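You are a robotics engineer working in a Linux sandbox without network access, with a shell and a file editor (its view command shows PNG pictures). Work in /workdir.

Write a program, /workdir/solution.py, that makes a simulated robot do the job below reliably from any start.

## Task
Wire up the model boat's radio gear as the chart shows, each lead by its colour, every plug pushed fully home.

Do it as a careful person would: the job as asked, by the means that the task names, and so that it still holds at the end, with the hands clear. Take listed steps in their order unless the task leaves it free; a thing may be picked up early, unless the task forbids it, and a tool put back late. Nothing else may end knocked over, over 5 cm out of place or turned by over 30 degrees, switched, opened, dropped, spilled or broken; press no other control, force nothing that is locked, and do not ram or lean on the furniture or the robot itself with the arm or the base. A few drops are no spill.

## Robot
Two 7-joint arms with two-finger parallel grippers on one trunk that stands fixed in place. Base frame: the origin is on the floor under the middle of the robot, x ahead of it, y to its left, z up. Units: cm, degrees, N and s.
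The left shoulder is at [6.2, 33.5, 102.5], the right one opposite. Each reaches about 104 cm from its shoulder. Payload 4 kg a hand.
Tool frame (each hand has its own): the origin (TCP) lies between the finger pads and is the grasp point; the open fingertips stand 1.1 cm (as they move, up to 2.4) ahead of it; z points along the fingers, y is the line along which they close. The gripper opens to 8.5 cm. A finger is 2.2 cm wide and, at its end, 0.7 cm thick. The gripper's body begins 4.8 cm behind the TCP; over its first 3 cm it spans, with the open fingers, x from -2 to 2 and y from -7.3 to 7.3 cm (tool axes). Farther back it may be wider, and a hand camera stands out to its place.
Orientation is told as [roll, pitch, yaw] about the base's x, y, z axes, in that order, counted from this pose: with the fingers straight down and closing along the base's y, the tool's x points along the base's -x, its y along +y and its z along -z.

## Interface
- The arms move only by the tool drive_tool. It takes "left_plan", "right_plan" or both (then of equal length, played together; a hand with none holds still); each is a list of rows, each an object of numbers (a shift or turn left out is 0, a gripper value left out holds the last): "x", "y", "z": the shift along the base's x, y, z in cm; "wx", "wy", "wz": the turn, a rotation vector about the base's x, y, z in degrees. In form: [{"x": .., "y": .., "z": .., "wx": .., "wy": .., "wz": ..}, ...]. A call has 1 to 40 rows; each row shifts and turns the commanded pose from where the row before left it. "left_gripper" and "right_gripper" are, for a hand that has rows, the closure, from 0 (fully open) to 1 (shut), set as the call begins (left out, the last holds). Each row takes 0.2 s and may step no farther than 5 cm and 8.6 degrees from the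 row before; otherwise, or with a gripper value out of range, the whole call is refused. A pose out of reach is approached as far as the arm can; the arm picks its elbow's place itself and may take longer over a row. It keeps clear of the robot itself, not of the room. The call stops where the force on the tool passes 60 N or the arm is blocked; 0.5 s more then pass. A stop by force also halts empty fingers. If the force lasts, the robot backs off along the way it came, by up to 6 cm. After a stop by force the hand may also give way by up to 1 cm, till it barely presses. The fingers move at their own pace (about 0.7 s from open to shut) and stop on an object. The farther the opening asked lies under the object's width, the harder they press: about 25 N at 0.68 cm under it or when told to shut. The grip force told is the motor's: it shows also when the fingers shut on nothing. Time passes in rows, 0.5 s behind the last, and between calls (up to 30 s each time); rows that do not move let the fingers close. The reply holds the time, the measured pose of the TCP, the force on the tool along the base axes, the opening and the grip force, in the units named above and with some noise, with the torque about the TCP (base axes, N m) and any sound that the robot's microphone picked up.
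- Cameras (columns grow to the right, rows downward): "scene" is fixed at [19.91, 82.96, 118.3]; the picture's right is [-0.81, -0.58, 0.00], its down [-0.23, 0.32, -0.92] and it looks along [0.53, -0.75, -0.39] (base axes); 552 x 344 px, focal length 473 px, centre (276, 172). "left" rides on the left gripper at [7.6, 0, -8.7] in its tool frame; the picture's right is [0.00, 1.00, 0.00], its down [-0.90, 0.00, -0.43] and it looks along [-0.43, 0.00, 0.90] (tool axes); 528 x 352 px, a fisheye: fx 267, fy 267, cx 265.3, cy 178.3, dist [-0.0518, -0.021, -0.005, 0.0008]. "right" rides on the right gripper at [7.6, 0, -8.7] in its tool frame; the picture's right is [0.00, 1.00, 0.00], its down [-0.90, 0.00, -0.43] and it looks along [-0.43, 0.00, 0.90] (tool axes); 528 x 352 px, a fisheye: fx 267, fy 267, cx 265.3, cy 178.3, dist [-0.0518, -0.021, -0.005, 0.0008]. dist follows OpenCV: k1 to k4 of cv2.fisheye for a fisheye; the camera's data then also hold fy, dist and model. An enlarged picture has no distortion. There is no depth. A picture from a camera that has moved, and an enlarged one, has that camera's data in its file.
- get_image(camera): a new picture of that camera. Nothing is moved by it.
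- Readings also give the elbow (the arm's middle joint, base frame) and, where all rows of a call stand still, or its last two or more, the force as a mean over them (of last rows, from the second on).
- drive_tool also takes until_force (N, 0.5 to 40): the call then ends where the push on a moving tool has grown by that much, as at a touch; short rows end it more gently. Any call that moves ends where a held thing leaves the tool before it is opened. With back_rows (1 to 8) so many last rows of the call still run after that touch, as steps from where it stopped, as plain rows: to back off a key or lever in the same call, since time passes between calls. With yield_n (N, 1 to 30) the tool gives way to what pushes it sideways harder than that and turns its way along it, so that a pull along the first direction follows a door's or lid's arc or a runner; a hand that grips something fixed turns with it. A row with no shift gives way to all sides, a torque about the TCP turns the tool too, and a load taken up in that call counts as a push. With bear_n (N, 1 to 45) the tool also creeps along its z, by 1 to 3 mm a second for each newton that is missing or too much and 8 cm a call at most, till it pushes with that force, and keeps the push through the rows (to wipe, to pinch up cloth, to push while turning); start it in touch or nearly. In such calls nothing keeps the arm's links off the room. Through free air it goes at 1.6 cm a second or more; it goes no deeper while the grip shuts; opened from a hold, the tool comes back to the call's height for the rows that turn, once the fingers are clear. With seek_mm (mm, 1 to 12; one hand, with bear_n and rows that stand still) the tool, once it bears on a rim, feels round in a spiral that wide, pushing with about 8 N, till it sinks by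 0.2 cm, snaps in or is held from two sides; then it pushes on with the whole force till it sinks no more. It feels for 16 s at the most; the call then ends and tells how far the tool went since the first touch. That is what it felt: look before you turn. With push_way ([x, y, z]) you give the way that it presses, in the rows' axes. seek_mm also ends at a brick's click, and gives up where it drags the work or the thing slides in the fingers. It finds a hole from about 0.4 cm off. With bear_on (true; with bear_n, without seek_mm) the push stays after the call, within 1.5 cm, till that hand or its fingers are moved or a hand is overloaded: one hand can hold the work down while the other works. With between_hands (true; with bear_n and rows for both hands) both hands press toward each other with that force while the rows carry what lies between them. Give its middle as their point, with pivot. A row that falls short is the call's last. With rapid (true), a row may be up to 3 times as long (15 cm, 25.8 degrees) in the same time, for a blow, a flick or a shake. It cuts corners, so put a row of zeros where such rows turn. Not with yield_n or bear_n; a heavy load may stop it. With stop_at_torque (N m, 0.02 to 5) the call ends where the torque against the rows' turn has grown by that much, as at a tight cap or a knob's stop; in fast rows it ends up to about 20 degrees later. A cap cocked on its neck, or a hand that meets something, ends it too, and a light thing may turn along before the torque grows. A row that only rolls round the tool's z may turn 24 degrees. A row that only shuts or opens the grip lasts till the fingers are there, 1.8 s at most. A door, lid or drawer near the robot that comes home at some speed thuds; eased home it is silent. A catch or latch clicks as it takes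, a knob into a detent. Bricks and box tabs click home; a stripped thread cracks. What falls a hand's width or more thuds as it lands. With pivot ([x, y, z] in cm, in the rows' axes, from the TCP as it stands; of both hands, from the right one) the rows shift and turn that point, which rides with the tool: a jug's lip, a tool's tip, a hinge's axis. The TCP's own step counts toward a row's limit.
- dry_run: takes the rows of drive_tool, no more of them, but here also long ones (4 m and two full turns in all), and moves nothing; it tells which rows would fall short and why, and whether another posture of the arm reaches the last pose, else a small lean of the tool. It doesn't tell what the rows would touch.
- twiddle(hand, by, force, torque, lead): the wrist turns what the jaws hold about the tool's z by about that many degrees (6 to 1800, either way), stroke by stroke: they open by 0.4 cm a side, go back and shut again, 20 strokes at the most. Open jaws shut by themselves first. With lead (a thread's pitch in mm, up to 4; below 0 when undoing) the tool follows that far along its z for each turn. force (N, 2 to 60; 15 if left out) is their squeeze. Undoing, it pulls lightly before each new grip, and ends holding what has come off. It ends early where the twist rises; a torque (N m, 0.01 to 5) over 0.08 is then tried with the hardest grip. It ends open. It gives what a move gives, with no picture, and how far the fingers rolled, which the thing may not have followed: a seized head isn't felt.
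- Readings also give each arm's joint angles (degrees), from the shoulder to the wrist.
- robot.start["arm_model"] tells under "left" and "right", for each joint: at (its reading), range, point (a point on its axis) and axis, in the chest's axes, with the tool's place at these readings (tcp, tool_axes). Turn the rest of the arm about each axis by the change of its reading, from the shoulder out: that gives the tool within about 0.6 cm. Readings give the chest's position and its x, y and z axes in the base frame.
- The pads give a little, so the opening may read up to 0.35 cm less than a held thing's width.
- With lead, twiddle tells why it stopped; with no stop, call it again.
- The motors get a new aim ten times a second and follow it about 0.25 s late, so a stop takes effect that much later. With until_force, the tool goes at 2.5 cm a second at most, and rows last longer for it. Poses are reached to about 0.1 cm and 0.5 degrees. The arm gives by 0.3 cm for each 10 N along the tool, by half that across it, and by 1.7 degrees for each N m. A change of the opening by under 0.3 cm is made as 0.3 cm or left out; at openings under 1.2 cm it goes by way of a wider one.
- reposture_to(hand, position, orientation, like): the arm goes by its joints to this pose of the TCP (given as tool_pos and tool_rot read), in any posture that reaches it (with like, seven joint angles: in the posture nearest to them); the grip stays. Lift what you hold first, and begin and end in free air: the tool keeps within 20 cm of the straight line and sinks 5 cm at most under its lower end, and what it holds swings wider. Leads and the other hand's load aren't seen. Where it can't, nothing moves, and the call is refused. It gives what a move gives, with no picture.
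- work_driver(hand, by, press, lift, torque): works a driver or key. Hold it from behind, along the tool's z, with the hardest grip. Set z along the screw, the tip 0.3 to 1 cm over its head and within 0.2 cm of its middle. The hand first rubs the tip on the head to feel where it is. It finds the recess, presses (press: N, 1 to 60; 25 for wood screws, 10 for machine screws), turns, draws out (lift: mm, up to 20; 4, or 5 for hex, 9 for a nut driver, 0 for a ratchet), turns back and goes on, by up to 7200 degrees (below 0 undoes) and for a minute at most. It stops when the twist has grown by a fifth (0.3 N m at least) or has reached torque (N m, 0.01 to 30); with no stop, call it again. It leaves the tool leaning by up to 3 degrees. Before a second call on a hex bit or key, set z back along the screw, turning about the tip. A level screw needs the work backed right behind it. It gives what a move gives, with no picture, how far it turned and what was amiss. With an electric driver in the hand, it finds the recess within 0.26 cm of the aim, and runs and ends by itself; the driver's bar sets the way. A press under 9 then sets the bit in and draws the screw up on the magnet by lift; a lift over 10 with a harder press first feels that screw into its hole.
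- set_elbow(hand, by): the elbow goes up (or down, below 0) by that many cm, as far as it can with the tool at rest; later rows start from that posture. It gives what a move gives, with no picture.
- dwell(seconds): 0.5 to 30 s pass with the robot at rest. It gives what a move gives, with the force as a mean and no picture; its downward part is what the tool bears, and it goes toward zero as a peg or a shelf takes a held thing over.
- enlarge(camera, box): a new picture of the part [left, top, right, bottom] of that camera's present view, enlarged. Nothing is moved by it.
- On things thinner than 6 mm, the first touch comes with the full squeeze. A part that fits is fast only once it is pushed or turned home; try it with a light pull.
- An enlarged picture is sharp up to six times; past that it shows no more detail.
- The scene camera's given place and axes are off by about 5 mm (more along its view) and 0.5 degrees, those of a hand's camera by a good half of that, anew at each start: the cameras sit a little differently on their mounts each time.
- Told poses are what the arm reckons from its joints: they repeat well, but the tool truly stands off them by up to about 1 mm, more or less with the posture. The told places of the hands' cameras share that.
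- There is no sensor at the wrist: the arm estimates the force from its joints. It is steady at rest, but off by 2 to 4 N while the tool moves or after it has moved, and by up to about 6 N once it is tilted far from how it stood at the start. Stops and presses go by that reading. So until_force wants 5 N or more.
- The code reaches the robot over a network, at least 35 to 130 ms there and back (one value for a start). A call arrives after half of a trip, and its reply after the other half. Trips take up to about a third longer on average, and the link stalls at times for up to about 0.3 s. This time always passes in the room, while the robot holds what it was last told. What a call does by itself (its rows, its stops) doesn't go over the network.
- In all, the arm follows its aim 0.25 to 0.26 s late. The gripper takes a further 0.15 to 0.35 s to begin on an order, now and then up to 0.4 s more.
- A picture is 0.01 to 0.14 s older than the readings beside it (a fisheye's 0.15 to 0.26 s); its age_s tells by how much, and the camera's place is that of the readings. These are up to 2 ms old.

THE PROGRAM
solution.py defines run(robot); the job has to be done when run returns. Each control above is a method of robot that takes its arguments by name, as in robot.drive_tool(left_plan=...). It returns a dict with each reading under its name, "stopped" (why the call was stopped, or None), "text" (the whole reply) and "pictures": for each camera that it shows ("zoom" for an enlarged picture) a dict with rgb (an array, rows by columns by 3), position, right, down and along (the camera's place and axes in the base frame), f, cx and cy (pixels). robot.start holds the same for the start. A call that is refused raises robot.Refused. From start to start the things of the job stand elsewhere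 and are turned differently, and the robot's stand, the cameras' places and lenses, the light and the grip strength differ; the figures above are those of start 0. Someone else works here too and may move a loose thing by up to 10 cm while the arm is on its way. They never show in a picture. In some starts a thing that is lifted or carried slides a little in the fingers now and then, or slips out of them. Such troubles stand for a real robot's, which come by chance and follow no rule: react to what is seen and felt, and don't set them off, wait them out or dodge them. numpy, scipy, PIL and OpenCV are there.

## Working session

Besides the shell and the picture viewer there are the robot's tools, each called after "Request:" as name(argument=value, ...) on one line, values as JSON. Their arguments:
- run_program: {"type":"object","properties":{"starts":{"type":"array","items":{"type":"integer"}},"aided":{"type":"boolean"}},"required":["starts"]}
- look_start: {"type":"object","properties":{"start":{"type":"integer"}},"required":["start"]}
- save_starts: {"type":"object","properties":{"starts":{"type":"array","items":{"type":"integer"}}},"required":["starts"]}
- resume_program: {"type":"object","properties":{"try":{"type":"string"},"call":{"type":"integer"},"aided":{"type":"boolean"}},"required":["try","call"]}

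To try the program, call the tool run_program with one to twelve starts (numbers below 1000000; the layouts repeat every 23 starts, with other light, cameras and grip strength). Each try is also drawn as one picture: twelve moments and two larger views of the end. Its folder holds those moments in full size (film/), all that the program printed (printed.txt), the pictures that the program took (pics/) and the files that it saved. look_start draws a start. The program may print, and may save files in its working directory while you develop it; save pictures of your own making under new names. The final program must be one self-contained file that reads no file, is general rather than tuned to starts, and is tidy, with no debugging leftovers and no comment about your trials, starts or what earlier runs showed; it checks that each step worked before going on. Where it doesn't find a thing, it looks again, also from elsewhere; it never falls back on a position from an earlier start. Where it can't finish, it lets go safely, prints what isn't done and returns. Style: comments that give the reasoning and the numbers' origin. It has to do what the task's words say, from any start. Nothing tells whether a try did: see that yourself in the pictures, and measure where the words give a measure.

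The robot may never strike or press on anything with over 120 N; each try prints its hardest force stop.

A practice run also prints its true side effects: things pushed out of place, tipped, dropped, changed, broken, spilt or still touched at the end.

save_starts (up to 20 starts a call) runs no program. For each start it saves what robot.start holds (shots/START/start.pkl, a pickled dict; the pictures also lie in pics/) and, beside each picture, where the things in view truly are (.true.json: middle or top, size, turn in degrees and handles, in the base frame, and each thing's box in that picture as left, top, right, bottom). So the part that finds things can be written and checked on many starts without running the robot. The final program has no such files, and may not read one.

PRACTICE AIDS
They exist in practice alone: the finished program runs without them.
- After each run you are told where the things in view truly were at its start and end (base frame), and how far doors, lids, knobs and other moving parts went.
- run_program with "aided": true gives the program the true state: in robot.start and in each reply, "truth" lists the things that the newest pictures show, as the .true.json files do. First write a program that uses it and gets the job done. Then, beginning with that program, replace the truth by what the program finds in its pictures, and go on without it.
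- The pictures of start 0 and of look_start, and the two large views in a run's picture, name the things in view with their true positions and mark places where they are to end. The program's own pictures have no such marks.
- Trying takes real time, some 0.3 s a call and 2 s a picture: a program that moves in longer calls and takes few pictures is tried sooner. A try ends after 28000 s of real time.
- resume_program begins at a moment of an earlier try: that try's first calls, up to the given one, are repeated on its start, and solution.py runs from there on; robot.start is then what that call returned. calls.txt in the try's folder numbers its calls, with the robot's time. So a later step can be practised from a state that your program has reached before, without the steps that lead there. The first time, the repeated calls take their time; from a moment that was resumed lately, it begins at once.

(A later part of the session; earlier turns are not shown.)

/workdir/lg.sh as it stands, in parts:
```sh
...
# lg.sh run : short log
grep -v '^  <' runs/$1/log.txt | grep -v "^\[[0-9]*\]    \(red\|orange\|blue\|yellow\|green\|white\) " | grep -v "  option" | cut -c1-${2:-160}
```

Request:
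run_program(starts=[0,3,8,14], aided=true)

```text
start 0: the program ran to its end; ended at 1984 s after 941 calls; force stops 0; side effects: white lead a on the floor; white lead b on the floor; picture: runs/014_start0/film.png
truly, at the start (base frame, cm): red lead middle [84.5, 35.9, 74.2]; red plug middle [75.3, 37.2, 74.6], turned -81.0 degrees; red plug middle [76.2, 31.7, 74.6], turned -81.0 degrees; orange lead middle [81.6, 45.1, 74.2]; orange plug middle [72.5, 47.4, 74.6], turned -87.0 degrees; orange plug middle [72.8, 41.8, 74.6], turned -87.0 degrees; blue lead middle [85.1, 23.4, 74.2]; blue plug middle [76.0, 26.9, 74.6], turned -75.0 degrees; blue plug middle [77.4, 21.6, 74.6], turned -75.0 degrees; yellow lead middle [87.5, -5.6, 74.2]; yellow plug middle [79.5, -2.0, 74.6], turned -63.0 degrees; yellow plug middle [82.0, -6.9, 74.6], turned -63.0 degrees; green lead middle [82.8, -16.4, 74.2]; green plug middle [73.2, -16.1, 74.6], turned -75.0 degrees; green plug middle [74.7, -21.4, 74.6], turned -75.0 degrees; white lead middle [84.9, 12.0, 74.2]
truly, at the end (base frame, cm): red lead middle [59.6, 45.2, 80.8]; red plug middle [60.8, 37.8, 79.1], turned -105.0 degrees; red plug middle [60.8, 45.2, 79.5], turned 9.0 degrees; orange lead middle [64.1, 27.8, 80.9]; orange plug middle [60.8, 27.2, 79.1], turned -113.0 degrees; orange plug middle [60.8, 33.4, 79.1], turned -118.0 degrees; blue lead middle [60.3, 14.7, 81.6]; blue plug middle [60.8, 22.8, 79.1], turned -78.0 degrees; blue plug middle [60.8, 10.9, 79.7], turned -130.0 degrees; yellow lead middle [76.7, -19.7, 74.5]; yellow plug middle [79.2, -14.9, 74.7], turned -114.0 degrees; yellow plug middle [74.0, -18.9, 74.7], turned 27.0 degrees; green lead middle [64.3, -5.6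, 80.7]; green plug middle [60.8, -12.6, 79.3], turned -74.0 degrees; green plug middle [60.8, -0.8, 78.7], turned -14.0 degrees; white lead middle [39.5, -54.2, 2.3]
8 1984 2236

start 3: the program ran to its end; ended at 1671 s after 858 calls; force stops 0; side effects: none; picture: runs/014_start3/film.png
truly, at the start (base frame, cm): red lead middle [87.3, 19.4, 74.3]; red plug middle [79.0, 20.9, 74.6], turned -81.0 degrees; red plug middle [79.8, 15.4, 74.6], turned -81.0 degrees; orange lead middle [86.4, 29.2, 74.2]; orange plug middle [80.8, 36.7, 74.6], turned -126.0 degrees; orange plug middle [77.5, 32.2, 74.6], turned -126.0 degrees; blue lead middle [82.3, 5.8, 74.2]; blue plug middle [74.5, 11.0, 74.6], turned -106.0 degrees; blue plug middle [72.9, 5.7, 74.6], turned -106.0 degrees; yellow lead middle [82.2, -12.3, 74.2]; yellow plug middle [72.7, -13.9, 74.6], turned -64.0 degrees; yellow plug middle [75.2, -18.9, 74.6], turned -64.0 degrees; green lead middle [81.5, -25.1, 74.2]; green plug middle [72.0, -23.5, 74.6], turned -83.0 degrees; green plug middle [72.7, -29.0, 74.6], turned -83.0 degrees; white lead middle [81.3, -2.7, 74.2]
truly, at the end (base frame, cm): red lead middle [63.7, 33.1, 83.3]; red plug middle [60.8, 27.8, 79.1], turned -88.0 degrees; red plug middle [60.8, 35.2, 79.5], turned -89.0 degrees; orange lead middle [63.1, 16.7, 81.0]; orange plug middle [60.8, 17.2, 79.1], turned -140.0 degrees; orange plug middle [60.8, 23.4, 79.1], turned -95.0 degrees; blue lead middle [65.7, 7.9, 83.0]; blue plug middle [60.8, 12.8, 79.1], turned -97.0 degrees; blue plug middle [60.8, 1.0, 79.5], turned -36.0 degrees; yellow lead middle [59.7, 3.9, 80.2]; yellow plug middle [60.8, -6.4, 78.7], turned -80.0 degrees; yellow plug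 middle [60.8, 8.4, 79.1], turned -5.0 degrees; green lead middle [63.9, -14.7, 80.4]; green plug middle [60.8, -22.6, 79.3], turned -83.0 degrees; green plug middle [60.8, -10.8, 78.7], turned -15.0 degrees; white lead middle [79.7, -11.6, 74.7]
9 1671 1720

start 8: the program ran to its end; ended at 2186 s after 1043 calls; force stops 0; side effects: none; picture: runs/014_start8/film.png
truly, at the start (base frame, cm): red lead middle [84.4, 28.0, 74.3]; red plug middle [76.7, 28.2, 74.6], turned -86.0 degrees; red plug middle [77.1, 22.8, 74.6], turned -85.0 degrees; orange lead middle [84.9, 30.8, 74.3]; orange plug middle [79.0, 38.0, 74.6], turned -123.0 degrees; orange plug middle [75.9, 33.3, 74.7], turned -123.0 degrees; blue lead middle [85.2, 13.8, 74.2]; blue plug middle [78.6, 17.5, 74.6], turned -119.0 degrees; blue plug middle [75.9, 12.6, 74.6], turned -119.0 degrees; yellow lead middle [91.4, -4.8, 78.2]; yellow plug middle [84.8, 0.1, 74.6], turned -101.0 degrees; yellow plug middle [83.8, -5.3, 74.6], turned -101.0 degrees; green lead middle [84.1, -20.3, 74.2]; green plug middle [74.6, -20.6, 74.6], turned -72.0 degrees; green plug middle [76.3, -25.9, 74.6], turned -72.0 degrees; white lead middle [84.4, -5.4, 74.2]
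truly, at the end (base frame, cm): red lead middle [60.4, 35.7, 81.5]; red plug middle [60.8, 40.2, 79.6], turned 28.0 degrees; red plug middle [60.8, 32.8, 79.1], turned -64.0 degrees; orange lead middle [61.5, 25.5, 81.9]; orange plug middle [60.8, 22.3, 79.2], turned -114.0 degrees; orange plug middle [60.8, 28.4, 79.1], turned 161.0 degrees; blue lead middle [65.3, 12.2, 82.5]; blue plug middle [60.8, 6.0, 79.5], turned 129.0 degrees; blue plug middle [60.8, 17.8, 79.1], turned -101.0 degrees; yellow lead middle [61.3, 3.8, 83.1]; yellow plug middle [60.7, 13.4, 79.6], turned -105.0 degrees; yellow plug middle [60.8, -1.4, 78.7], turned -93.0 degrees; green lead middle [64.3, -10.7, 80.7]; green plug middle [60.8, -17.6, 79.3], turned -74.0 degrees; green plug middle [60.8, -5.8, 78.7], turned -26.0 degrees; white lead middle [69.2, -10.0, 77.3]
10 2186 2463

start 14: the program ran to its end; ended at 1358 s after 737 calls; force stops 0; side effects: none; picture: runs/014_start14/film.png
truly, at the start (base frame, cm): red lead middle [84.5, 28.9, 74.2]; red plug middle [75.3, 26.8, 74.6], turned -60.0 degrees; red plug middle [78.1, 22.0, 74.6], turned -60.0 degrees; orange lead middle [87.6, 39.2, 74.2]; orange plug middle [79.3, 43.3, 74.6], turned -99.0 degrees; orange plug middle [78.4, 37.9, 74.6], turned -99.0 degrees; blue lead middle [81.3, 12.7, 74.2]; blue plug middle [72.2, 14.8, 74.6], turned -86.0 degrees; blue plug middle [72.6, 9.2, 74.6], turned -86.0 degrees; yellow lead middle [83.9, -17.8, 74.3]; yellow plug middle [77.1, -11.2, 74.6], turned -116.0 degrees; yellow plug middle [74.4, -16.2, 74.6], turned -115.0 degrees; green lead middle [84.1, -22.4, 74.3]; green plug middle [74.7, -20.8, 74.6], turned -86.0 degrees; green plug middle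 [75.4, -26.3, 74.6], turned -83.0 degrees; white lead middle [84.8, -3.8, 74.2]
truly, at the end (base frame, cm): red lead middle [67.5, 34.4, 79.7]; red plug middle [62.5, 34.4, 78.4], turned -15.0 degrees; red plug middle [61.1, 32.7, 79.7], turned -25.0 degrees; orange lead middle [64.0, 23.4, 80.7]; orange plug middle [60.8, 22.2, 79.1], turned -130.0 degrees; orange plug middle [60.8, 28.4, 79.1], turned -83.0 degrees; blue lead middle [65.8, 12.9, 83.3]; blue plug middle [60.9, 17.8, 79.1], turned -87.0 degrees; blue plug middle [60.8, 6.0, 79.5], turned -39.0 degrees; yellow lead middle [57.5, 9.3, 80.7]; yellow plug middle [60.8, 13.4, 78.9], turned 157.0 degrees; yellow plug middle [60.8, -1.4, 78.7], turned -73.0 degrees; green lead middle [64.1, -9.8, 80.4]; green plug middle [60.8, -17.6, 79.3], turned -77.0 degrees; green plug middle [60.8, -5.8, 78.7], turned -28.0 degrees; white lead middle [65.0, -18.0, 82.4]
10 1358 1517
```

```bash
cd /workdir && cat > ev.sh <<'E'
#!/bin/bash
# ev.sh run : events
grep -v '^  <' runs/$1/log.txt | grep -E "CONNECT|SETBACK|FETCH|NEARER|UNSEEN|POP|flipped|trouble|pinch|shoulder|INSPECT" | sed 's/\[(\[.*//; s/   */ /g; s/\[ /[/g' | cut -c1-${2:-125}
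E
chmod +x ev.sh; for r in 014_start0 014_start3; do echo $r; ./ev.sh $r; done
```

```text
014_start0
[41] CONNECT orange FUSE OUT left [72.98 41.71 74.7 3.52 0. ] 0 
[84] FETCH orange [71.16 46.43 74.98 264.75 0. ] 19
[90] pinch left [71.68 34.16 74.54 88.03 0. ] 0 [-0.35 0. 1.95] to [78.43 43.28 74.7 -150.37 0. ]
[110] FETCH orange [70.12 43.4 74.99 268.35 0. ] 21
[116] pinch left [69.36 31.55 77.38 303.24 0. ] 0 [-0.35 0. 1.5 ] to [78.43 43.28 74.7 -150.37 0. ]
[121] SETBACK the fingers did not close on the cord
[129] CONNECT orange CONTROLLER POWER left [70.38 44.44 75.04 277.5 0. ] 14 
[173] CONNECT red FUSE IN left [75.4 37.09 74.7 8.99 0. ] 0 
[221] NEARER red left [73.85 30.22 74.7 98.54 0. ] -24 to [72.38 21.7 74.7 95.59 0. ]
[241] CONNECT red BATTERY OUT left [72.28 21.71 75. 95.95 0. ] 14 
[255] trouble: the red plug does not go into BATTERY OUT
[262] SETBACK the red plug does not go into BATTERY OUT
[268] CONNECT red BATTERY OUT left [72.24 21.96 74.96 67.16 0. ] 14 
[306] CONNECT green SERVO IN right [73.56 -16.13 74.7 374.4 0. ] 0 
[346] CONNECT green RECEIVER RUDDER right [73.51 -14.74 74.7 115.04 0. ] 0 
[396] CONNECT yellow RECEIVER SPEED right [79.78 -1.97 74.7 387.27 0. ] -15 
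[428] trouble: the yellow plug does not go into RECEIVER SPEED
[435] SETBACK the yellow plug does not go into RECEIVER SPEED
[441] CONNECT yellow RECEIVER SPEED left [73.71 -0.62 74.84 355.73 6.37] -4 
[490] trouble: the yellow plug does not go into RECEIVER SPEED
[497] SETBACK the yellow plug does not go into RECEIVER SPEED
[503] CONNECT blue CONTROLLER MOTOR left [76.1 26.83 74.7 15.05 0. ] 0 
[553] CONNECT blue MOTOR IN left [72.3 20.48 75.18 184.01 24.17] 18 
[567] trouble: the blue plug does not go into MOTOR IN
[573] SETBACK the blue plug does not go into MOTOR IN
[579] CONNECT blue MOTOR IN left [72.27 20.85 75.48 173.24 27. ] 18 
[593] trouble: the blue plug does not go into MOTOR IN
[600] SETBACK the blue plug does not go into MOTOR IN
[606] CONNECT white RECEIVER LIGHT left [77.3 9.09 75.05 17.18 0. ] -8 []
[655] trouble: the white plug does not go into RECEIVER LIGHT
[662] SETBACK the white plug does not go into RECEIVER LIGHT
[668] CONNECT white RECEIVER LIGHT left [77.18 8.96 74.7 13. 0. ] -8 []
[693] flipped [31.6, 44.9, -9.5, 88.0, -110.6, -31.1, 86.9]
[694] trouble: reposture_to was refused: it found no way there; nothing moved
[695] SETBACK reposture_to was refused: it found no way there; nothing moved
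[702] FETCH yellow [73.53 -1.61 75.04 301.93 0. ] 21
[708] pinch right [73.43 -6.44 75.51 -152.75 0. ] 0 [-0.35 0. 1.5 ] to [72.31 -13.61 74.7 301.93 0. ]
[724] FETCH yellow [75. -12.1 74.7 329.85 0. ] 12
[730] pinch right [78.14 -14.59 74.38 -59.54 0. ] -20 [-0.33 0. 2.28] to [72.3 -20.1 74.7 299.85 0. ]
[744] CONNECT yellow RECEIVER SPEED right [74.62 -18.99 74.7 295.65 0. ] 14 
[777] trouble: the yellow plug does not go into RECEIVER SPEED
[784] SETBACK the yellow plug does not go into RECEIVER SPEED
[790] CONNECT yellow RECEIVER SPEED right [74.82 -18.93 75.05 285.9 -16.71] 10 
[799] trouble: the yellow plug does not go into RECEIVER SPEED
[806] SETBACK the yellow plug does not go into RECEIVER SPEED
[813] CONNECT blue MOTOR IN left [72.33 21.25 75.18 149.7 23.99] 14 
[835] trouble: the blue plug does not go into MOTOR IN
[842] SETBACK the blue plug does not go into MOTOR IN
[848] CONNECT blue MOTOR IN left [71.82 21.39 74.7 117.97 0. ] 14 
[908] FETCH white [62.47 -0.92 80.72 181.64 70.6 ] 18
[914] pinch right [61.39 -1.24 84. 51.17 0. ] 0 [-0.35 0. 1.5 ] to [73.84 -0.94 74.7 181.64 0. ]
[919] SETBACK the fingers did not close on the cord
[927] CONNECT white RECEIVER LIGHT right [59.1 6.07 78.58 323.47 74.25] 22 []
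[936] SETBACK something is in the fingers' way
014_start3
[42] CONNECT orange FUSE OUT left [77.33 32.22 74.66 324.27 0. ] 0 
[92] CONNECT orange CONTROLLER POWER left [78.46 36.41 74.66 229.88 0. ] 14 
[123] CONNECT red FUSE IN left [78.75 21.01 74.92 8.89 0. ] -4 
[184] CONNECT red BATTERY OUT left [76.2 17.19 74.66 127.7 0. ] 14 
[221] CONNECT green SERVO IN right [72.24 -23.41 74.66 367. 0. ] 0 
[262] CONNECT green RECEIVER RUDDER right [69.73 -28.89 74.66 77.35 0. ] 14 
[271] SETBACK something is in the fingers' way
[279] CONNECT green RECEIVER RUDDER right [70.32 -29.08 74.66 80.35 0. ] 14 
[312] CONNECT yellow RECEIVER SPEED right [72.94 -13.74 74.66 26. 0. ] 0 
[353] CONNECT yellow CONTROLLER SIGNAL right [74.15 -18.51 74.66 105.66 0. ] 14 
[382] shoulder set() [0.16 0.07 -0.16] 86.7
[383] shoulder set() [0.17 0.07 -0.17] 86.8
[390] shoulder set() [0.2 0.09 -0.07] 86.7
[391] shoulder set() [0.21 0.09 -0.08] 86.8
[398] shoulder set() [0.15 0.08 -0.12] 86.7
[399] shoulder set() [0.16 0.08 -0.13] 86.8
[403] trouble: the plug in CONTROLLER SIGNAL is not home
[403] SETBACK the plug in CONTROLLER SIGNAL is not home
[457] UNSEEN yellow 2 [60.65 -6.5 81.81]
[457] SETBACK the loose yellow plug is not to be seen
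[464] CONNECT blue CONTROLLER MOTOR left [74.24 11.05 74.66 343.96 0. ] 0 
[506] FETCH blue [69.39 5.24 74.83 78.6 -7.63] 21
[512] pinch left [71.41 15.61 75.24 80.04 0. ] 0 [-0.35 0. 1.5 ] to [79.68 6.87 74.66 132.59 0. ]
[532] FETCH blue [70.77 4.36 74.66 76.64 0. ] 21
[538] pinch left [71.83 12.55 74.82 84.84 0. ] 0 [-0.35 0. 1.63] to [79.68 6.87 74.66 132.59 0. ]
[552] CONNECT blue MOTOR IN left [74.8 5.09 74.66 101.36 0. ] 14 
[582] CONNECT white RECEIVER LIGHT right [71.79 -3.84 74.99 350.9 0. ] -4 []
[646] trouble: the white plug does not go into RECEIVER LIGHT
[653] SETBACK the white plug does not go into RECEIVER LIGHT
[659] FETCH white [71.37 -4.62 74.79 329.14 5.95] 21
[665] pinch right [76.38 -6.91 78.72 5.74 0. ] -10 [-0.34 0. 1.44] to [72.21 -10.61 74.66 299.14 0. ]
[670] SETBACK the fingers did not close on the cord
[732] UNSEEN yellow 2 [60.65 -6.46 81.81]
[732] SETBACK the loose yellow plug is not to be seen
[792] UNSEEN yellow 2 [60.65 -6.46 81.81]
[792] SETBACK the loose yellow plug is not to be seen
[804] FETCH white [71.2 -6.77 75.02 383.3 -17.42] 21
[810] pinch right [78. -2.42 74.16 38.72 0. ] -20 [-0.33 0. 2.28] to [72.23 -16.77 74.66 413.3 0. ]
[825] CONNECT white RECEIVER LIGHT right [71.13 -10.84 74.84 337.41 8.32] 14 []
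[831] SETBACK something is in the fingers' way
[839] CONNECT white RECEIVER LIGHT right [72.05 -8.79 74.89 278.5 10.47] 10 []
[850] trouble: the white plug does not go into RECEIVER LIGHT
[857] SETBACK the white plug does not go into RECEIVER LIGHT
```

```bash
cd /workdir && grep -h -A2 "  swivel" runs/014_start*/log.txt | grep -v "^  <\|^--" | sed 's/   */ /g; s/\[ /[/g' | awk '{printf "%s ", $0} /hold/ {print ""}' | cut -c1-200
```

```text
[61] swivel 2.2 -0.11 [17.9 -1.9 -4. ] [63] hold 0.79 [-0.37 0.13 1.94] 15.0 => [-0.15 0.11 1.86] 14.2 TRUE [-0.31 0.04 1.97] 14.1 
[192] swivel 2.11 -0.71 [4.2 -0.4 5.6] [194] hold 0.84 [-0.44 0.11 1.96] 15.0 => [-0.29 0.18 1.88] 9.5 TRUE [-0.38 0.01 1.89] 11.1 
[324] swivel 1.98 -0.08 [11.9 2.1 -0.6] [326] hold 0.84 [-0.49 0.16 1.97] 15.0 => [-0.45 0.15 2.01] 19.4 TRUE [-0.81 -0.01 2.01] 18.2 
[363] swivel 1.5 -0.52 [1.9 -0.1 3.9] [365] hold 0.86 [-0.45 0.04 1.95] 15.0 => [-0.3 0.19 1.84] 2.4 TRUE [-0.66 -0.01 1.86] 0.2 
[373] swivel 1.93 -0.01 [13. 1.9 -0.5] [375] hold 0.84 [-0.29 0.19 1.91] 15.0 => [-0.24 0.2 1.91] 18.2 TRUE [-0.62 -0.03 1.96] 17.0 
[413] swivel 1.63 -0.12 [0.9 0.2 2.2] [415] hold 0.85 [-0.38 0.17 2.2 ] 15.0 => [-0.37 0.16 2.04] -9.7 TRUE [-0.7 0.04 1.93] -12.0 
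[422] swivel 2.09 -0.24 [3.8 -1.5 -0.7] [424] hold 0.78 [-0.36 0.16 2.2 ] 15.0 => [-0.51 0.13 2.31] 25.8 TRUE [-0.63 -0.03 2.17] 26.3 
[460] swivel 2.35 -0.05 [9.8 -1.3 -1.4] [462] hold 0.8 [-0.37 0.1 1.94] 15.0 => [-0.18 0.07 1.88] 13.0 TRUE [-0.74 -0. 2.17] 12.9 
[520] swivel 1.56 -0.06 [2.4 -1.1 4.8] [522] hold 0.86 [-0.49 0.11 1.95] 15.0 => [-0.37 0.05 1.83] 1.8 TRUE [-0.52 -0. 1.82] 2.3 
[530] swivel 1.79 0.06 [14.7 -1.2 -2.3] [532] hold 0.82 [-0.35 0.05 1.92] 15.0 => [-0.29 0.11 1.87] 10.6 TRUE [-0.46 -0.01 1.97] 11.0 
[624] swivel 2.07 -0.0 [12.6 2. -2.6] [626] hold 0.9 [-0.35 0.17 1.7 ] 15.0 => [-0.12 0.07 1.63] 9.8  
[686] swivel 2.26 -0.03 [11.1 -1.1 -2.3] [688] hold 0.83 [-0.45 0.16 2.09] 15.0 => [-0.23 0.11 2. ] 10.3  
[832] swivel 1.58 0.01 [11.7 0.5 -3. ] [834] hold 0.78 [0.05 0.08 1.78] 15.0 => [0.39 0.08 1.76] 4.6 TRUE [-0.12 0. 2.27] -0.9 
[864] swivel 0.83 0.03 [1.6 -0.5 0.9] [866] hold 0.75 [-0.54 0.15 2.21] 15.0 => [-0.24 0.09 2.09] 6.4 TRUE [-0.28 -0.03 2.02] 7.2 
[59] swivel 2.23 -0.07 [14.2 0.3 -0.5] [61] hold 0.81 [-0.5 -0.03 2.04] 15.0 => [-0.38 -0.03 1.99] 15.4 TRUE [-0.39 -0.02 2.04] 16.0 
[131] swivel 1.99 -0.02 [15.6 2.3 -2.1] [133] hold 0.86 [-0.39 0.07 1.64] 15.0 => [-0.24 0. 1.58] 11.5 TRUE [-0.51 0.06 1.97] 9.9 
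[261] swivel 1.89 -0.03 [12.5 0.2 -2.5] [263] hold 0.78 [-0.43 0.04 1.95] 15.0 => [-0.41 0.03 1.95] 16.4 TRUE [-0.77 0.03 1.97] 14.7 
[440] swivel 1.86 0.02 [12. -1.9 -4.6] [442] hold 0.8 [-0.53 0.01 1.73] 15.0 => [-0.52 0.01 1.66] 9.2 TRUE [-0.56 -0.03 1.94] 8.3 
[536] swivel 2.4 -0.91 [1.9 -2.2 1.9] [538] hold 0.77 [-0.46 0.02 2.19] 15.0 => [-0.36 0.01 2.06] -1.9  
[546] swivel 1.86 -0.06 [10.3 0.6 0.5] [548] hold 0.72 [-0.35 0.01 2.16] 15.0 => [-0.3 -0.02 2.13] 12.1  
[590] swivel 1.28 0.02 [0.1 -0.3 -0.6] [592] hold 0.79 [-0.41 -0. 2.29] 15.0 => [-0.09 0.04 2.21] 19.6  
[600] swivel 1.16 0.03 [0. 0.3 0.1] [602] hold 0.75 [-0.46 -0.01 2.3 ] 15.0 => [-0.11 -0.01 2.21] 19.8  
[58] swivel 1.29 -0.02 [1. -1.2 3.9] [60] hold 0.91 [-0.48 0.08 1.97] 15.0 => [-0.5 0.02 1.83] -1.8 TRUE [-0.43 -0.06 1.86] -1.0 
[69] swivel 2.44 -1.05 [1.6 -0.8 3.1] [71] hold 0.84 [-0.48 0.02 1.97] 15.0 => [-0.37 0.03 1.89] 7.7 TRUE [-0.38 -0.08 1.93] 10.3 
[141] swivel 2.18 -0.02 [16.2 -0.1 -3.4] [143] hold 0.79 [-0.45 -0.01 1.78] 15.0 => [-0.28 0.03 1.72] 15.4 TRUE [-0.53 -0.01 2.06] 15.2 
[240] swivel 2.2 -0.07 [15.2 -3.7 -2.5] [242] hold 0.82 [-0.52 -0.03 1.97] 15.0 => [-0.5 -0.02 1.99] 17.4 TRUE [-0.73 0.02 1.95] 17.1 
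[330] swivel 2.09 0.01 [14.8 2.9 -3.4] [332] hold 0.84 [-0.57 -0.06 2.01] 15.0 => [-0.56 -0.07 2.02] 16.6 TRUE [-0.76 -0.08 1.97] 17.1 
[483] swivel 2.39 -0.98 [1.9 0. 2.8] [485] hold 0.87 [-0.35 0.06 1.94] 15.0 => [-0.26 0.02 1.87] 6.7 TRUE [-0.24 -0.02 1.97] 8.9 
[601] swivel 1.99 0.02 [17. 1.2 -2.4] [603] hold 0.85 [-0.42 -0.02 1.71] 15.0 => [-0.24 -0.04 1.67] 14.3  
[623] swivel 1.44 0.06 [7.4 0.3 -2.8] [625] hold 0.78 [-0.37 -0.03 1.71] 15.0 => [-0.23 -0.01 1.67] 16.8  
[60] swivel 1.91 -0.01 [15.4 1.1 -2.2] [62] hold 0.85 [-0.41 0.06 1.65] 15.0 => [-0.2 -0.06 1.58] 12.0 TRUE [-0.44 -0.03 1.89] 10.4 
[239] swivel 2.19 -0.11 [16.7 -0.4 -3.4] [241] hold 0.78 [-0.3 -0.02 2.09] 15.0 => [-0.45 -0.04 2.15] 20.4 TRUE [-0.29 -0.05 1.89] 22.9 
[325] swivel 1.84 0.04 [14.8 -0.1 -2.7] [327] hold 0.79 [-0.46 -0.02 1.95] 15.0 => [-0.44 -0. 1.92] 11.9 TRUE [-0.68 0.05 1.98] 10.8 
[372] swivel 2.44 -0.03 [12. 1.9 2.3] [374] hold 0.81 [-0.36 0.06 1.81] 15.0 => [-0.14 -0.01 1.78] 17.8 TRUE [-0.7 -0. 2.11] 13.0 
[451] swivel 2.17 -0.13 [9.7 -0.8 0.5] [453] hold 0.81 [-0.4 -0.02 2.09] 15.0 => [-0.44 -0.04 2.14] 21.9 TRUE [-0.62 0.02 2.01] 21.1 
[595] swivel 1.34 0.03 [0.9 -1.1 1.1] [597] hold 0.87 [-0.47 0.03 2.06] 15.0 => [-0.39 -0.05 1.9 ] -5.4 TRUE [-0.38 -0.02 1.81] -3.9 
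[603] swivel 1.4 0.04 [0.3 -0.8 3.5] [605] hold 0.86 [-0.38 -0.05 2.04] 15.0 => [-0.38 -0.03 1.91] -5.4 TRUE [-0.3 0.03 1.82] -4.2 
[613] swivel 2.29 -0.02 [15.5 0.6 -3.2] [615] hold 0.81 [-0.37 -0.03 2.04] 15.0 => [-0.29 -0.04 2.01] 14.7 TRUE [-0.28 0.05 2.02] 15.9 
[685] swivel 2.15 -0.54 [6.4 -1.2 1. ] [687] hold 0.86 [-0.4 -0.02 1.93] 15.0 => [-0.63 -0.04 2.16] 27.9  
[720] swivel 1.39 0.05 [12. -2.1 -3.2] [722] hold 0.83 [-0.48 0.04 1.59] 15.0 => [-0.36 -0.03 1.51] 8.0  
```

```bash
cd /workdir && cat > seg.sh <<'E'
#!/bin/bash
# seg.sh run from to [width]: log between call numbers, compact
awk -v a=$2 -v b=$3 '{match($0,/[0-9]+/); n=substr($0,RSTART,RLENGTH)+0; if(n>=a&&n<=b)print}' runs/$1/log.txt | grep -v "^\[[0-9]*\]    \(red\|orange\|blue\|yellow\|green\|white\) " | sed -E 's/ J \[.*\] el [0-9]*//; s/> [0-9.]+ drive /> /; s/stopped in row [0-9]+ \([a-z]+ hand\): (the force on the tool changed.*)?/STOP /; s/ +/ /g; s/\[ /[/g; s/, /,/g' | cut -c1-${4:-130}
E
chmod +x seg.sh; ./seg.sh 014_start0 188 193; ./seg.sh 014_start0 360 364; ./seg.sh 014_start0 56 62; ./seg.sh 014_start0 241 255
```

```text
 <188> l n=3 [65.72,37.94,80.41] [0.1,46.1,-162.4] F [3.7,-1.5,0.2] g 1.29 25.0 
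 <189> l n=3 [65.64,37.83,80.71] [0.3,46.9,-162.2] F [11.5,0.5,-2.8] g 1.29 25.1 
 <190> l n=3 [65.42,37.75,80.94] [0.4,47.2,-162.1] F [14.8,0.5,-2.5] g 1.29 25.0 
 <191> l n=3 [65.21,37.64,81.13] [0.4,47.4,-162.1] F [16.3,1.7,-2.6] g 1.29 24.4 
 <192> l n=3 [64.47,37.5,81.35] [0.3,46.6,-162.3] F [3.5,-1.1,5.7] g 1.29 25.1 
[192] swivel 2.11 -0.71 [4.2 -0.4 5.6]
 <193> l n=5 [66.45,38.18,81.29] [0.0,45.9,-162.5] F [-1.0,-0.2,0.6] g 1.29 24.9 
 <360> r n=21 [66.52,2.3,80.39] [0.5,40.3,-161.9] F [0.3,0.4,-0.8] g 1.29 24.6 
 <361> r n=3 [66.2,1.98,80.7] [0.2,40.4,-162.2] F [6.4,0.2,-2.7] g 1.29 24.9 
 <362> r n=3 [66.04,1.81,81.12] [0.1,40.8,-162.3] F [4.3,-0.2,3.1] g 1.29 24.5 
 <363> r n=3 [65.24,1.76,81.08] [0.0,40.0,-162.2] F [2.2,0.3,3.1] g 1.29 24.9 
[363] swivel 1.5 -0.52 [1.9 -0.1 3.9]
 <364> r n=5 [67.35,2.48,81.25] [0.1,39.8,-162.2] F [0.3,-0.4,-1.6] g 1.29 25.2 
 <56> l n=3 [65.62,33.65,80.37] [-0.2,46.4,179.7] F [2.2,-2.2,2.2] g 1.29 25.3 
 <57> l n=3 [65.56,33.6,80.5] [-0.4,46.7,-179.9] F [11.2,-1.6,-2.0] g 1.29 24.5 
 <58> l n=3 [65.44,33.57,80.67] [-0.4,47.0,-179.9] F [13.8,-1.7,-2.4] g 1.29 24.7 
 <59> l n=3 [65.27,33.59,80.83] [-0.4,47.3,-179.9] F [15.9,-2.0,-2.6] g 1.29 24.7 
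 <60> l n=3 [65.19,33.56,80.9] [-0.3,47.5,-179.9] F [18.3,-2.6,-3.1] g 1.29 24.4 
 <61> l n=3 [64.99,33.59,81.04] [-0.3,47.6,-179.9] F [18.4,-2.5,-2.7] g 1.29 25.0 
[61] swivel 2.2 -0.11 [17.9 -1.9 -4. ]
 <62> l n=5 [66.5,33.63,81.29] [-0.4,45.9,-179.9] F [0.9,-3.0,-0.8] g 1.29 25.0 
[241] option left [72.28 21.71 75. 95.95 0. ] (14,array([-0.34,0. ,1.83])) 0.0 clutter 0.0
[241] option right [72.28 21.71 75. 95.95 0. ] None inf clutter 0.0
[241] CONNECT red BATTERY OUT left [72.28 21.71 75. 95.95 0. ] 14 [([60.8,37.7,79.1],-105.0,1),([72.2,21.7,74.6],6.0,90)]
 <242> l n=21 [72.11,23.23,86.34] [0.0,-13.8,-84.1] F [0.3,1.2,-0.5] g 2.52 0.1 
 <243> l n=15 [72.08,23.39,80.15] [0.0,-13.8,-84.1] F [0.7,-0.5,0.6] g 2.52 0.1 
[244] close 1.0 [0.08 0.14 0. -0.93 -0. ]
 <245> l n=6 [72.28,23.06,78.41] [-0.1,-14.5,-85.1] F [0.9,-0.6,-0.1] g 2.52 0.1 
 <246> l n=11 [72.3,22.59,76.64] [0.1,-14.0,-85.0] F [-0.5,-1.2,3.1] g 2.52 0.4 
[246] touch -0.05
 <247> l n=1 [72.26,22.6,76.68] [0.0,-14.0,-85.0] F [-0.9,-2.1,2.5] g 1.29 24.7 
 <248> l n=8 [72.34,22.62,79.48] [0.1,-13.9,-85.0] F [-1.3,0.1,-0.1] g 1.29 24.2 
[249] hold 0.74 [-0.32 0. 1.87] 14.0 => [-0.32 0.18 1.87] 14.7 TRUE [-0.3 -0.01 2.22] 13.9
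 <250> l n=7 [71.82,26.67,87.28] [0.1,-13.9,-85.0] F [1.1,-0.2,-0.7] g 1.29 25.4 
 <251> l n=15 [69.95,43.12,89.32] [0.0,8.2,-171.3] F [0.6,-2.8,-1.2] g 1.29 24.8 
 <252> 535.5 set_e l n=0 [69.95,43.12,89.34] [0.0,8.2,-171.2] F [0.6,-2.7,-1.2] g 1.29 24.6 
 <253> l n=10 [66.52,42.59,88.5] [-0.9,60.1,-172.3] F [-2.2,-2.4,2.7] g 1.29 24.7 
 <254> l n=5 [62.17,45.47,88.16] [0.5,73.4,176.1] F [-0.2,-0.1,-0.5] g 1.29 24.9 
[255] hold 0.75 [-0.32 0.18 1.87] 14.7 => [0.02 0.1 1.78] 15.3 TRUE [-0.37 0.02 2.13] 13.6
[255] trouble: the red plug does not go into BATTERY OUT
```

```bash
cd /workdir && grep -h -E "  hole|  first|  seek|  push|  shoulder|  seat" runs/014_start{0,3}/log.txt | sed -E 's/ +/ /g; s/\[ /[/g; s/TRUE \[[^]]*\]/T/; s/set\(\)/-/; s/\{.snap.\}/SNAP/; s/ F \[[^]]*\]//' | awk '/hole/ {print ""; printf "%s", $1} {$1=""; printf "%s |", $0}' | sed -E 's/\[(-?[0-9.]+) (-?[0-9.]+) +(-?[0-9.]+) *\]/(\1 \2 \3)/g' | cut -c1-290
```

```text
[70] hole (-0.06 0.04 0.) | first (0.05 0.08 0.12) T 13.4 | seek (-0.11 -0.09 -0.38) 91.0 - T 11.0 | push SNAP (-0.1 -0.07 -0.87) 89.9 T 13.1 |
[149] hole (-0.04 0.03 0.) | first (-0.08 -0.02 0.2) T 10.7 | seek (-0.42 -0.07 -0.2) 90.2 - T 12.0 |
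[159] hole (-0.05 0.03 0.) | first (0.1 -0. 0.1) T 16.2 | seek (-0.02 -0.04 -0.34) 89.5 - T 21.5 | push SNAP (-0. -0.04 -0.8) 89.0 T 22.0 |
[201] hole (-0.07 -0.01 0.) | first (0. -0.01 -0.24) T 10.5 | seek (-0.04 -0.09 -0.43) 92.6 - T 5.8 | push SNAP (-0. -0.07 -0.9) 90.0 T 9.3 |
[285] hole (-0.12 -0.05 0.) | first (-0.03 -0.04 -0.04) T 11.7 | seek (-0.31 0.02 -0.38) 91.0 - T 11.0 | push SNAP (-0.22 0.02 -0.86) 89.9 T 14.1 |
[333] hole (0.15 0.03 0.) | first (-0.01 -0. -0.5) T 18.3 | push SNAP (0.07 0.02 -1.4) 89.9 T 16.8 |
[382] hole (0.15 0.14 0.) | first (-0.01 0.06 -0.09) T 16.6 | seek (-0. 0.01 -0.87) 89.8 - T 16.1 | push SNAP (0.04 0.02 -1.37) 89.9 T 15.0 |
[468] hole (-0.01 0.2 0.) | first (-0.07 0.04 0.29) T 12.3 |
[477] hole (-0.01 0.18 0.) | first (-0.02 0.03 0.33) T 12.7 |
[486] hole (-0.01 0.2 0.) | first (0.04 -0.02 0.38) T 12.4 |
[539] hole (-0.05 0.05 0.) | first (0.01 0.02 -0.26) T 11.0 | seek (0.02 -0.04 -0.42) 91.6 - T 10.0 | push SNAP (-0.01 -0.05 -0.9) 89.8 T 10.8 |
[633] hole (0.01 0.16 0.) | first (-0.03 -0.01 0.44) |
[642] hole (0.01 0.15 0.) | first (0. 0.05 0.45) |
[651] hole (0.01 0.14 0.) | first (0.02 0.03 0.5) |
[761] hole None | first (0.06 0.01 0.27) T 12.6 |
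[770] hole (0.11 0.15 0.) | first (0.11 0.02 0.03) T 11.2 | seek (-0.44 -0.3 -0.61) 90.6 - T 13.6 |
[873] hole None | first (-0.04 -0.05 -0.16) T 7.2 | seek (0.01 0.09 -0.67) 90.5 - T 5.2 | push - (0.04 0.09 -0.99) 89.9 T 5.8 | push - (-0. 0.09 -1.02) 85.2 T 6.5 | push SNAP (0.16 0.05 -1.1) 92.1 T 3.6 |
[78] hole (0.01 -0.17 0.) | first (0.04 0.02 -0.39) T 9.4 | seek (0.05 0.05 -0.52) 89.7 - T 7.7 | push SNAP (0.06 0.05 -1.04) 90.1 T 7.3 |
[109] hole (-0.06 -0.08 0.) | first (0.1 0.01 -0.24) T 13.1 | seek (0.11 0.02 -0.62) 88.4 - T 14.2 | push SNAP (0.2 0.01 -1.15) 89.9 T 12.7 |
[150] hole (0.02 -0.22 0.) | first (-0.1 0.01 0.22) T 15.6 | seek (-0.1 0. -0.23) 90.4 - T 14.7 |
[160] hole (0.01 -0.21 0.) | first (-0.05 -0.03 0.17) T 13.3 | seek (-0.04 -0.02 -0.3) 89.6 - T 13.3 |
[170] hole (0.01 -0.2 0.) | first (-0.11 -0.01 0.05) T 12.9 | seek (-0.06 -0.1 -0.34) 94.0 - T 5.3 | push SNAP (-0.04 -0.12 -0.78) 90.2 T 11.1 |
[201] hole (-0.02 -0.23 0.) | first (0.05 -0.01 -0.41) T 9.4 | push SNAP (0.12 -0.05 -1.15) 90.1 T 8.2 |
[249] hole (0.13 -0.03 0.) | first (0.02 0.02 -0.6) T 17.0 | push SNAP (0.01 -0.01 -1.42) 89.4 T 16.9 |
[299] hole (0.13 0.1 0.) | first (0.01 0.04 -0.54) T 13.6 | push SNAP (0.03 0.07 -1.37) 89.5 T 12.8 |
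[339] hole (0.16 0.12 0.) | first (0.05 0.01 -0.31) T 16.5 | seek (0.05 0.04 -0.98) 88.5 - T 16.4 | push SNAP (0.04 0.06 -1.47) 89.2 T 16.7 |
[370] hole None | first (0.2 0.01 -0.92) T 12.5 | push - (0.25 0.04 -1.03) 89.9 T 11.8 | push - (0.15 0. -1.09) 85.4 T 14.3 | push - (0.28 0.07 -1.3) 91.2 T 12.5 | seat yellow (0.35 -0.01 -0.01) [0.93] [0.88] | shoulder - (0.16 0.07 -0.16) 86.7 | shoulder - (0.17 0.07 -0.17) 86.8 | seat ye
[492] hole (-0.06 -0.09 0.) | first (-0.02 0.04 -0.22) T 7.3 | seek (-0. 0.04 -0.46) 88.6 - T 7.3 | push SNAP (0. 0.03 -0.96) 90.0 T 4.9 |
[569] hole None | first (-0.03 -0.03 -0.52) T 8.0 | push SNAP (0.08 -0.06 -1.25) 90.2 T 7.7 |
[610] hole (0.18 0.1 0.) | first (-0.03 -0.01 0.38) |
[632] hole (0.17 0.12 0.) | first (-0.03 0.02 0.24) | seek (-0.62 -0.1 -0.52) 89.8 - |
[642] hole (0.15 0.1 0.) | first (-0.04 0.01 0.33) |
```

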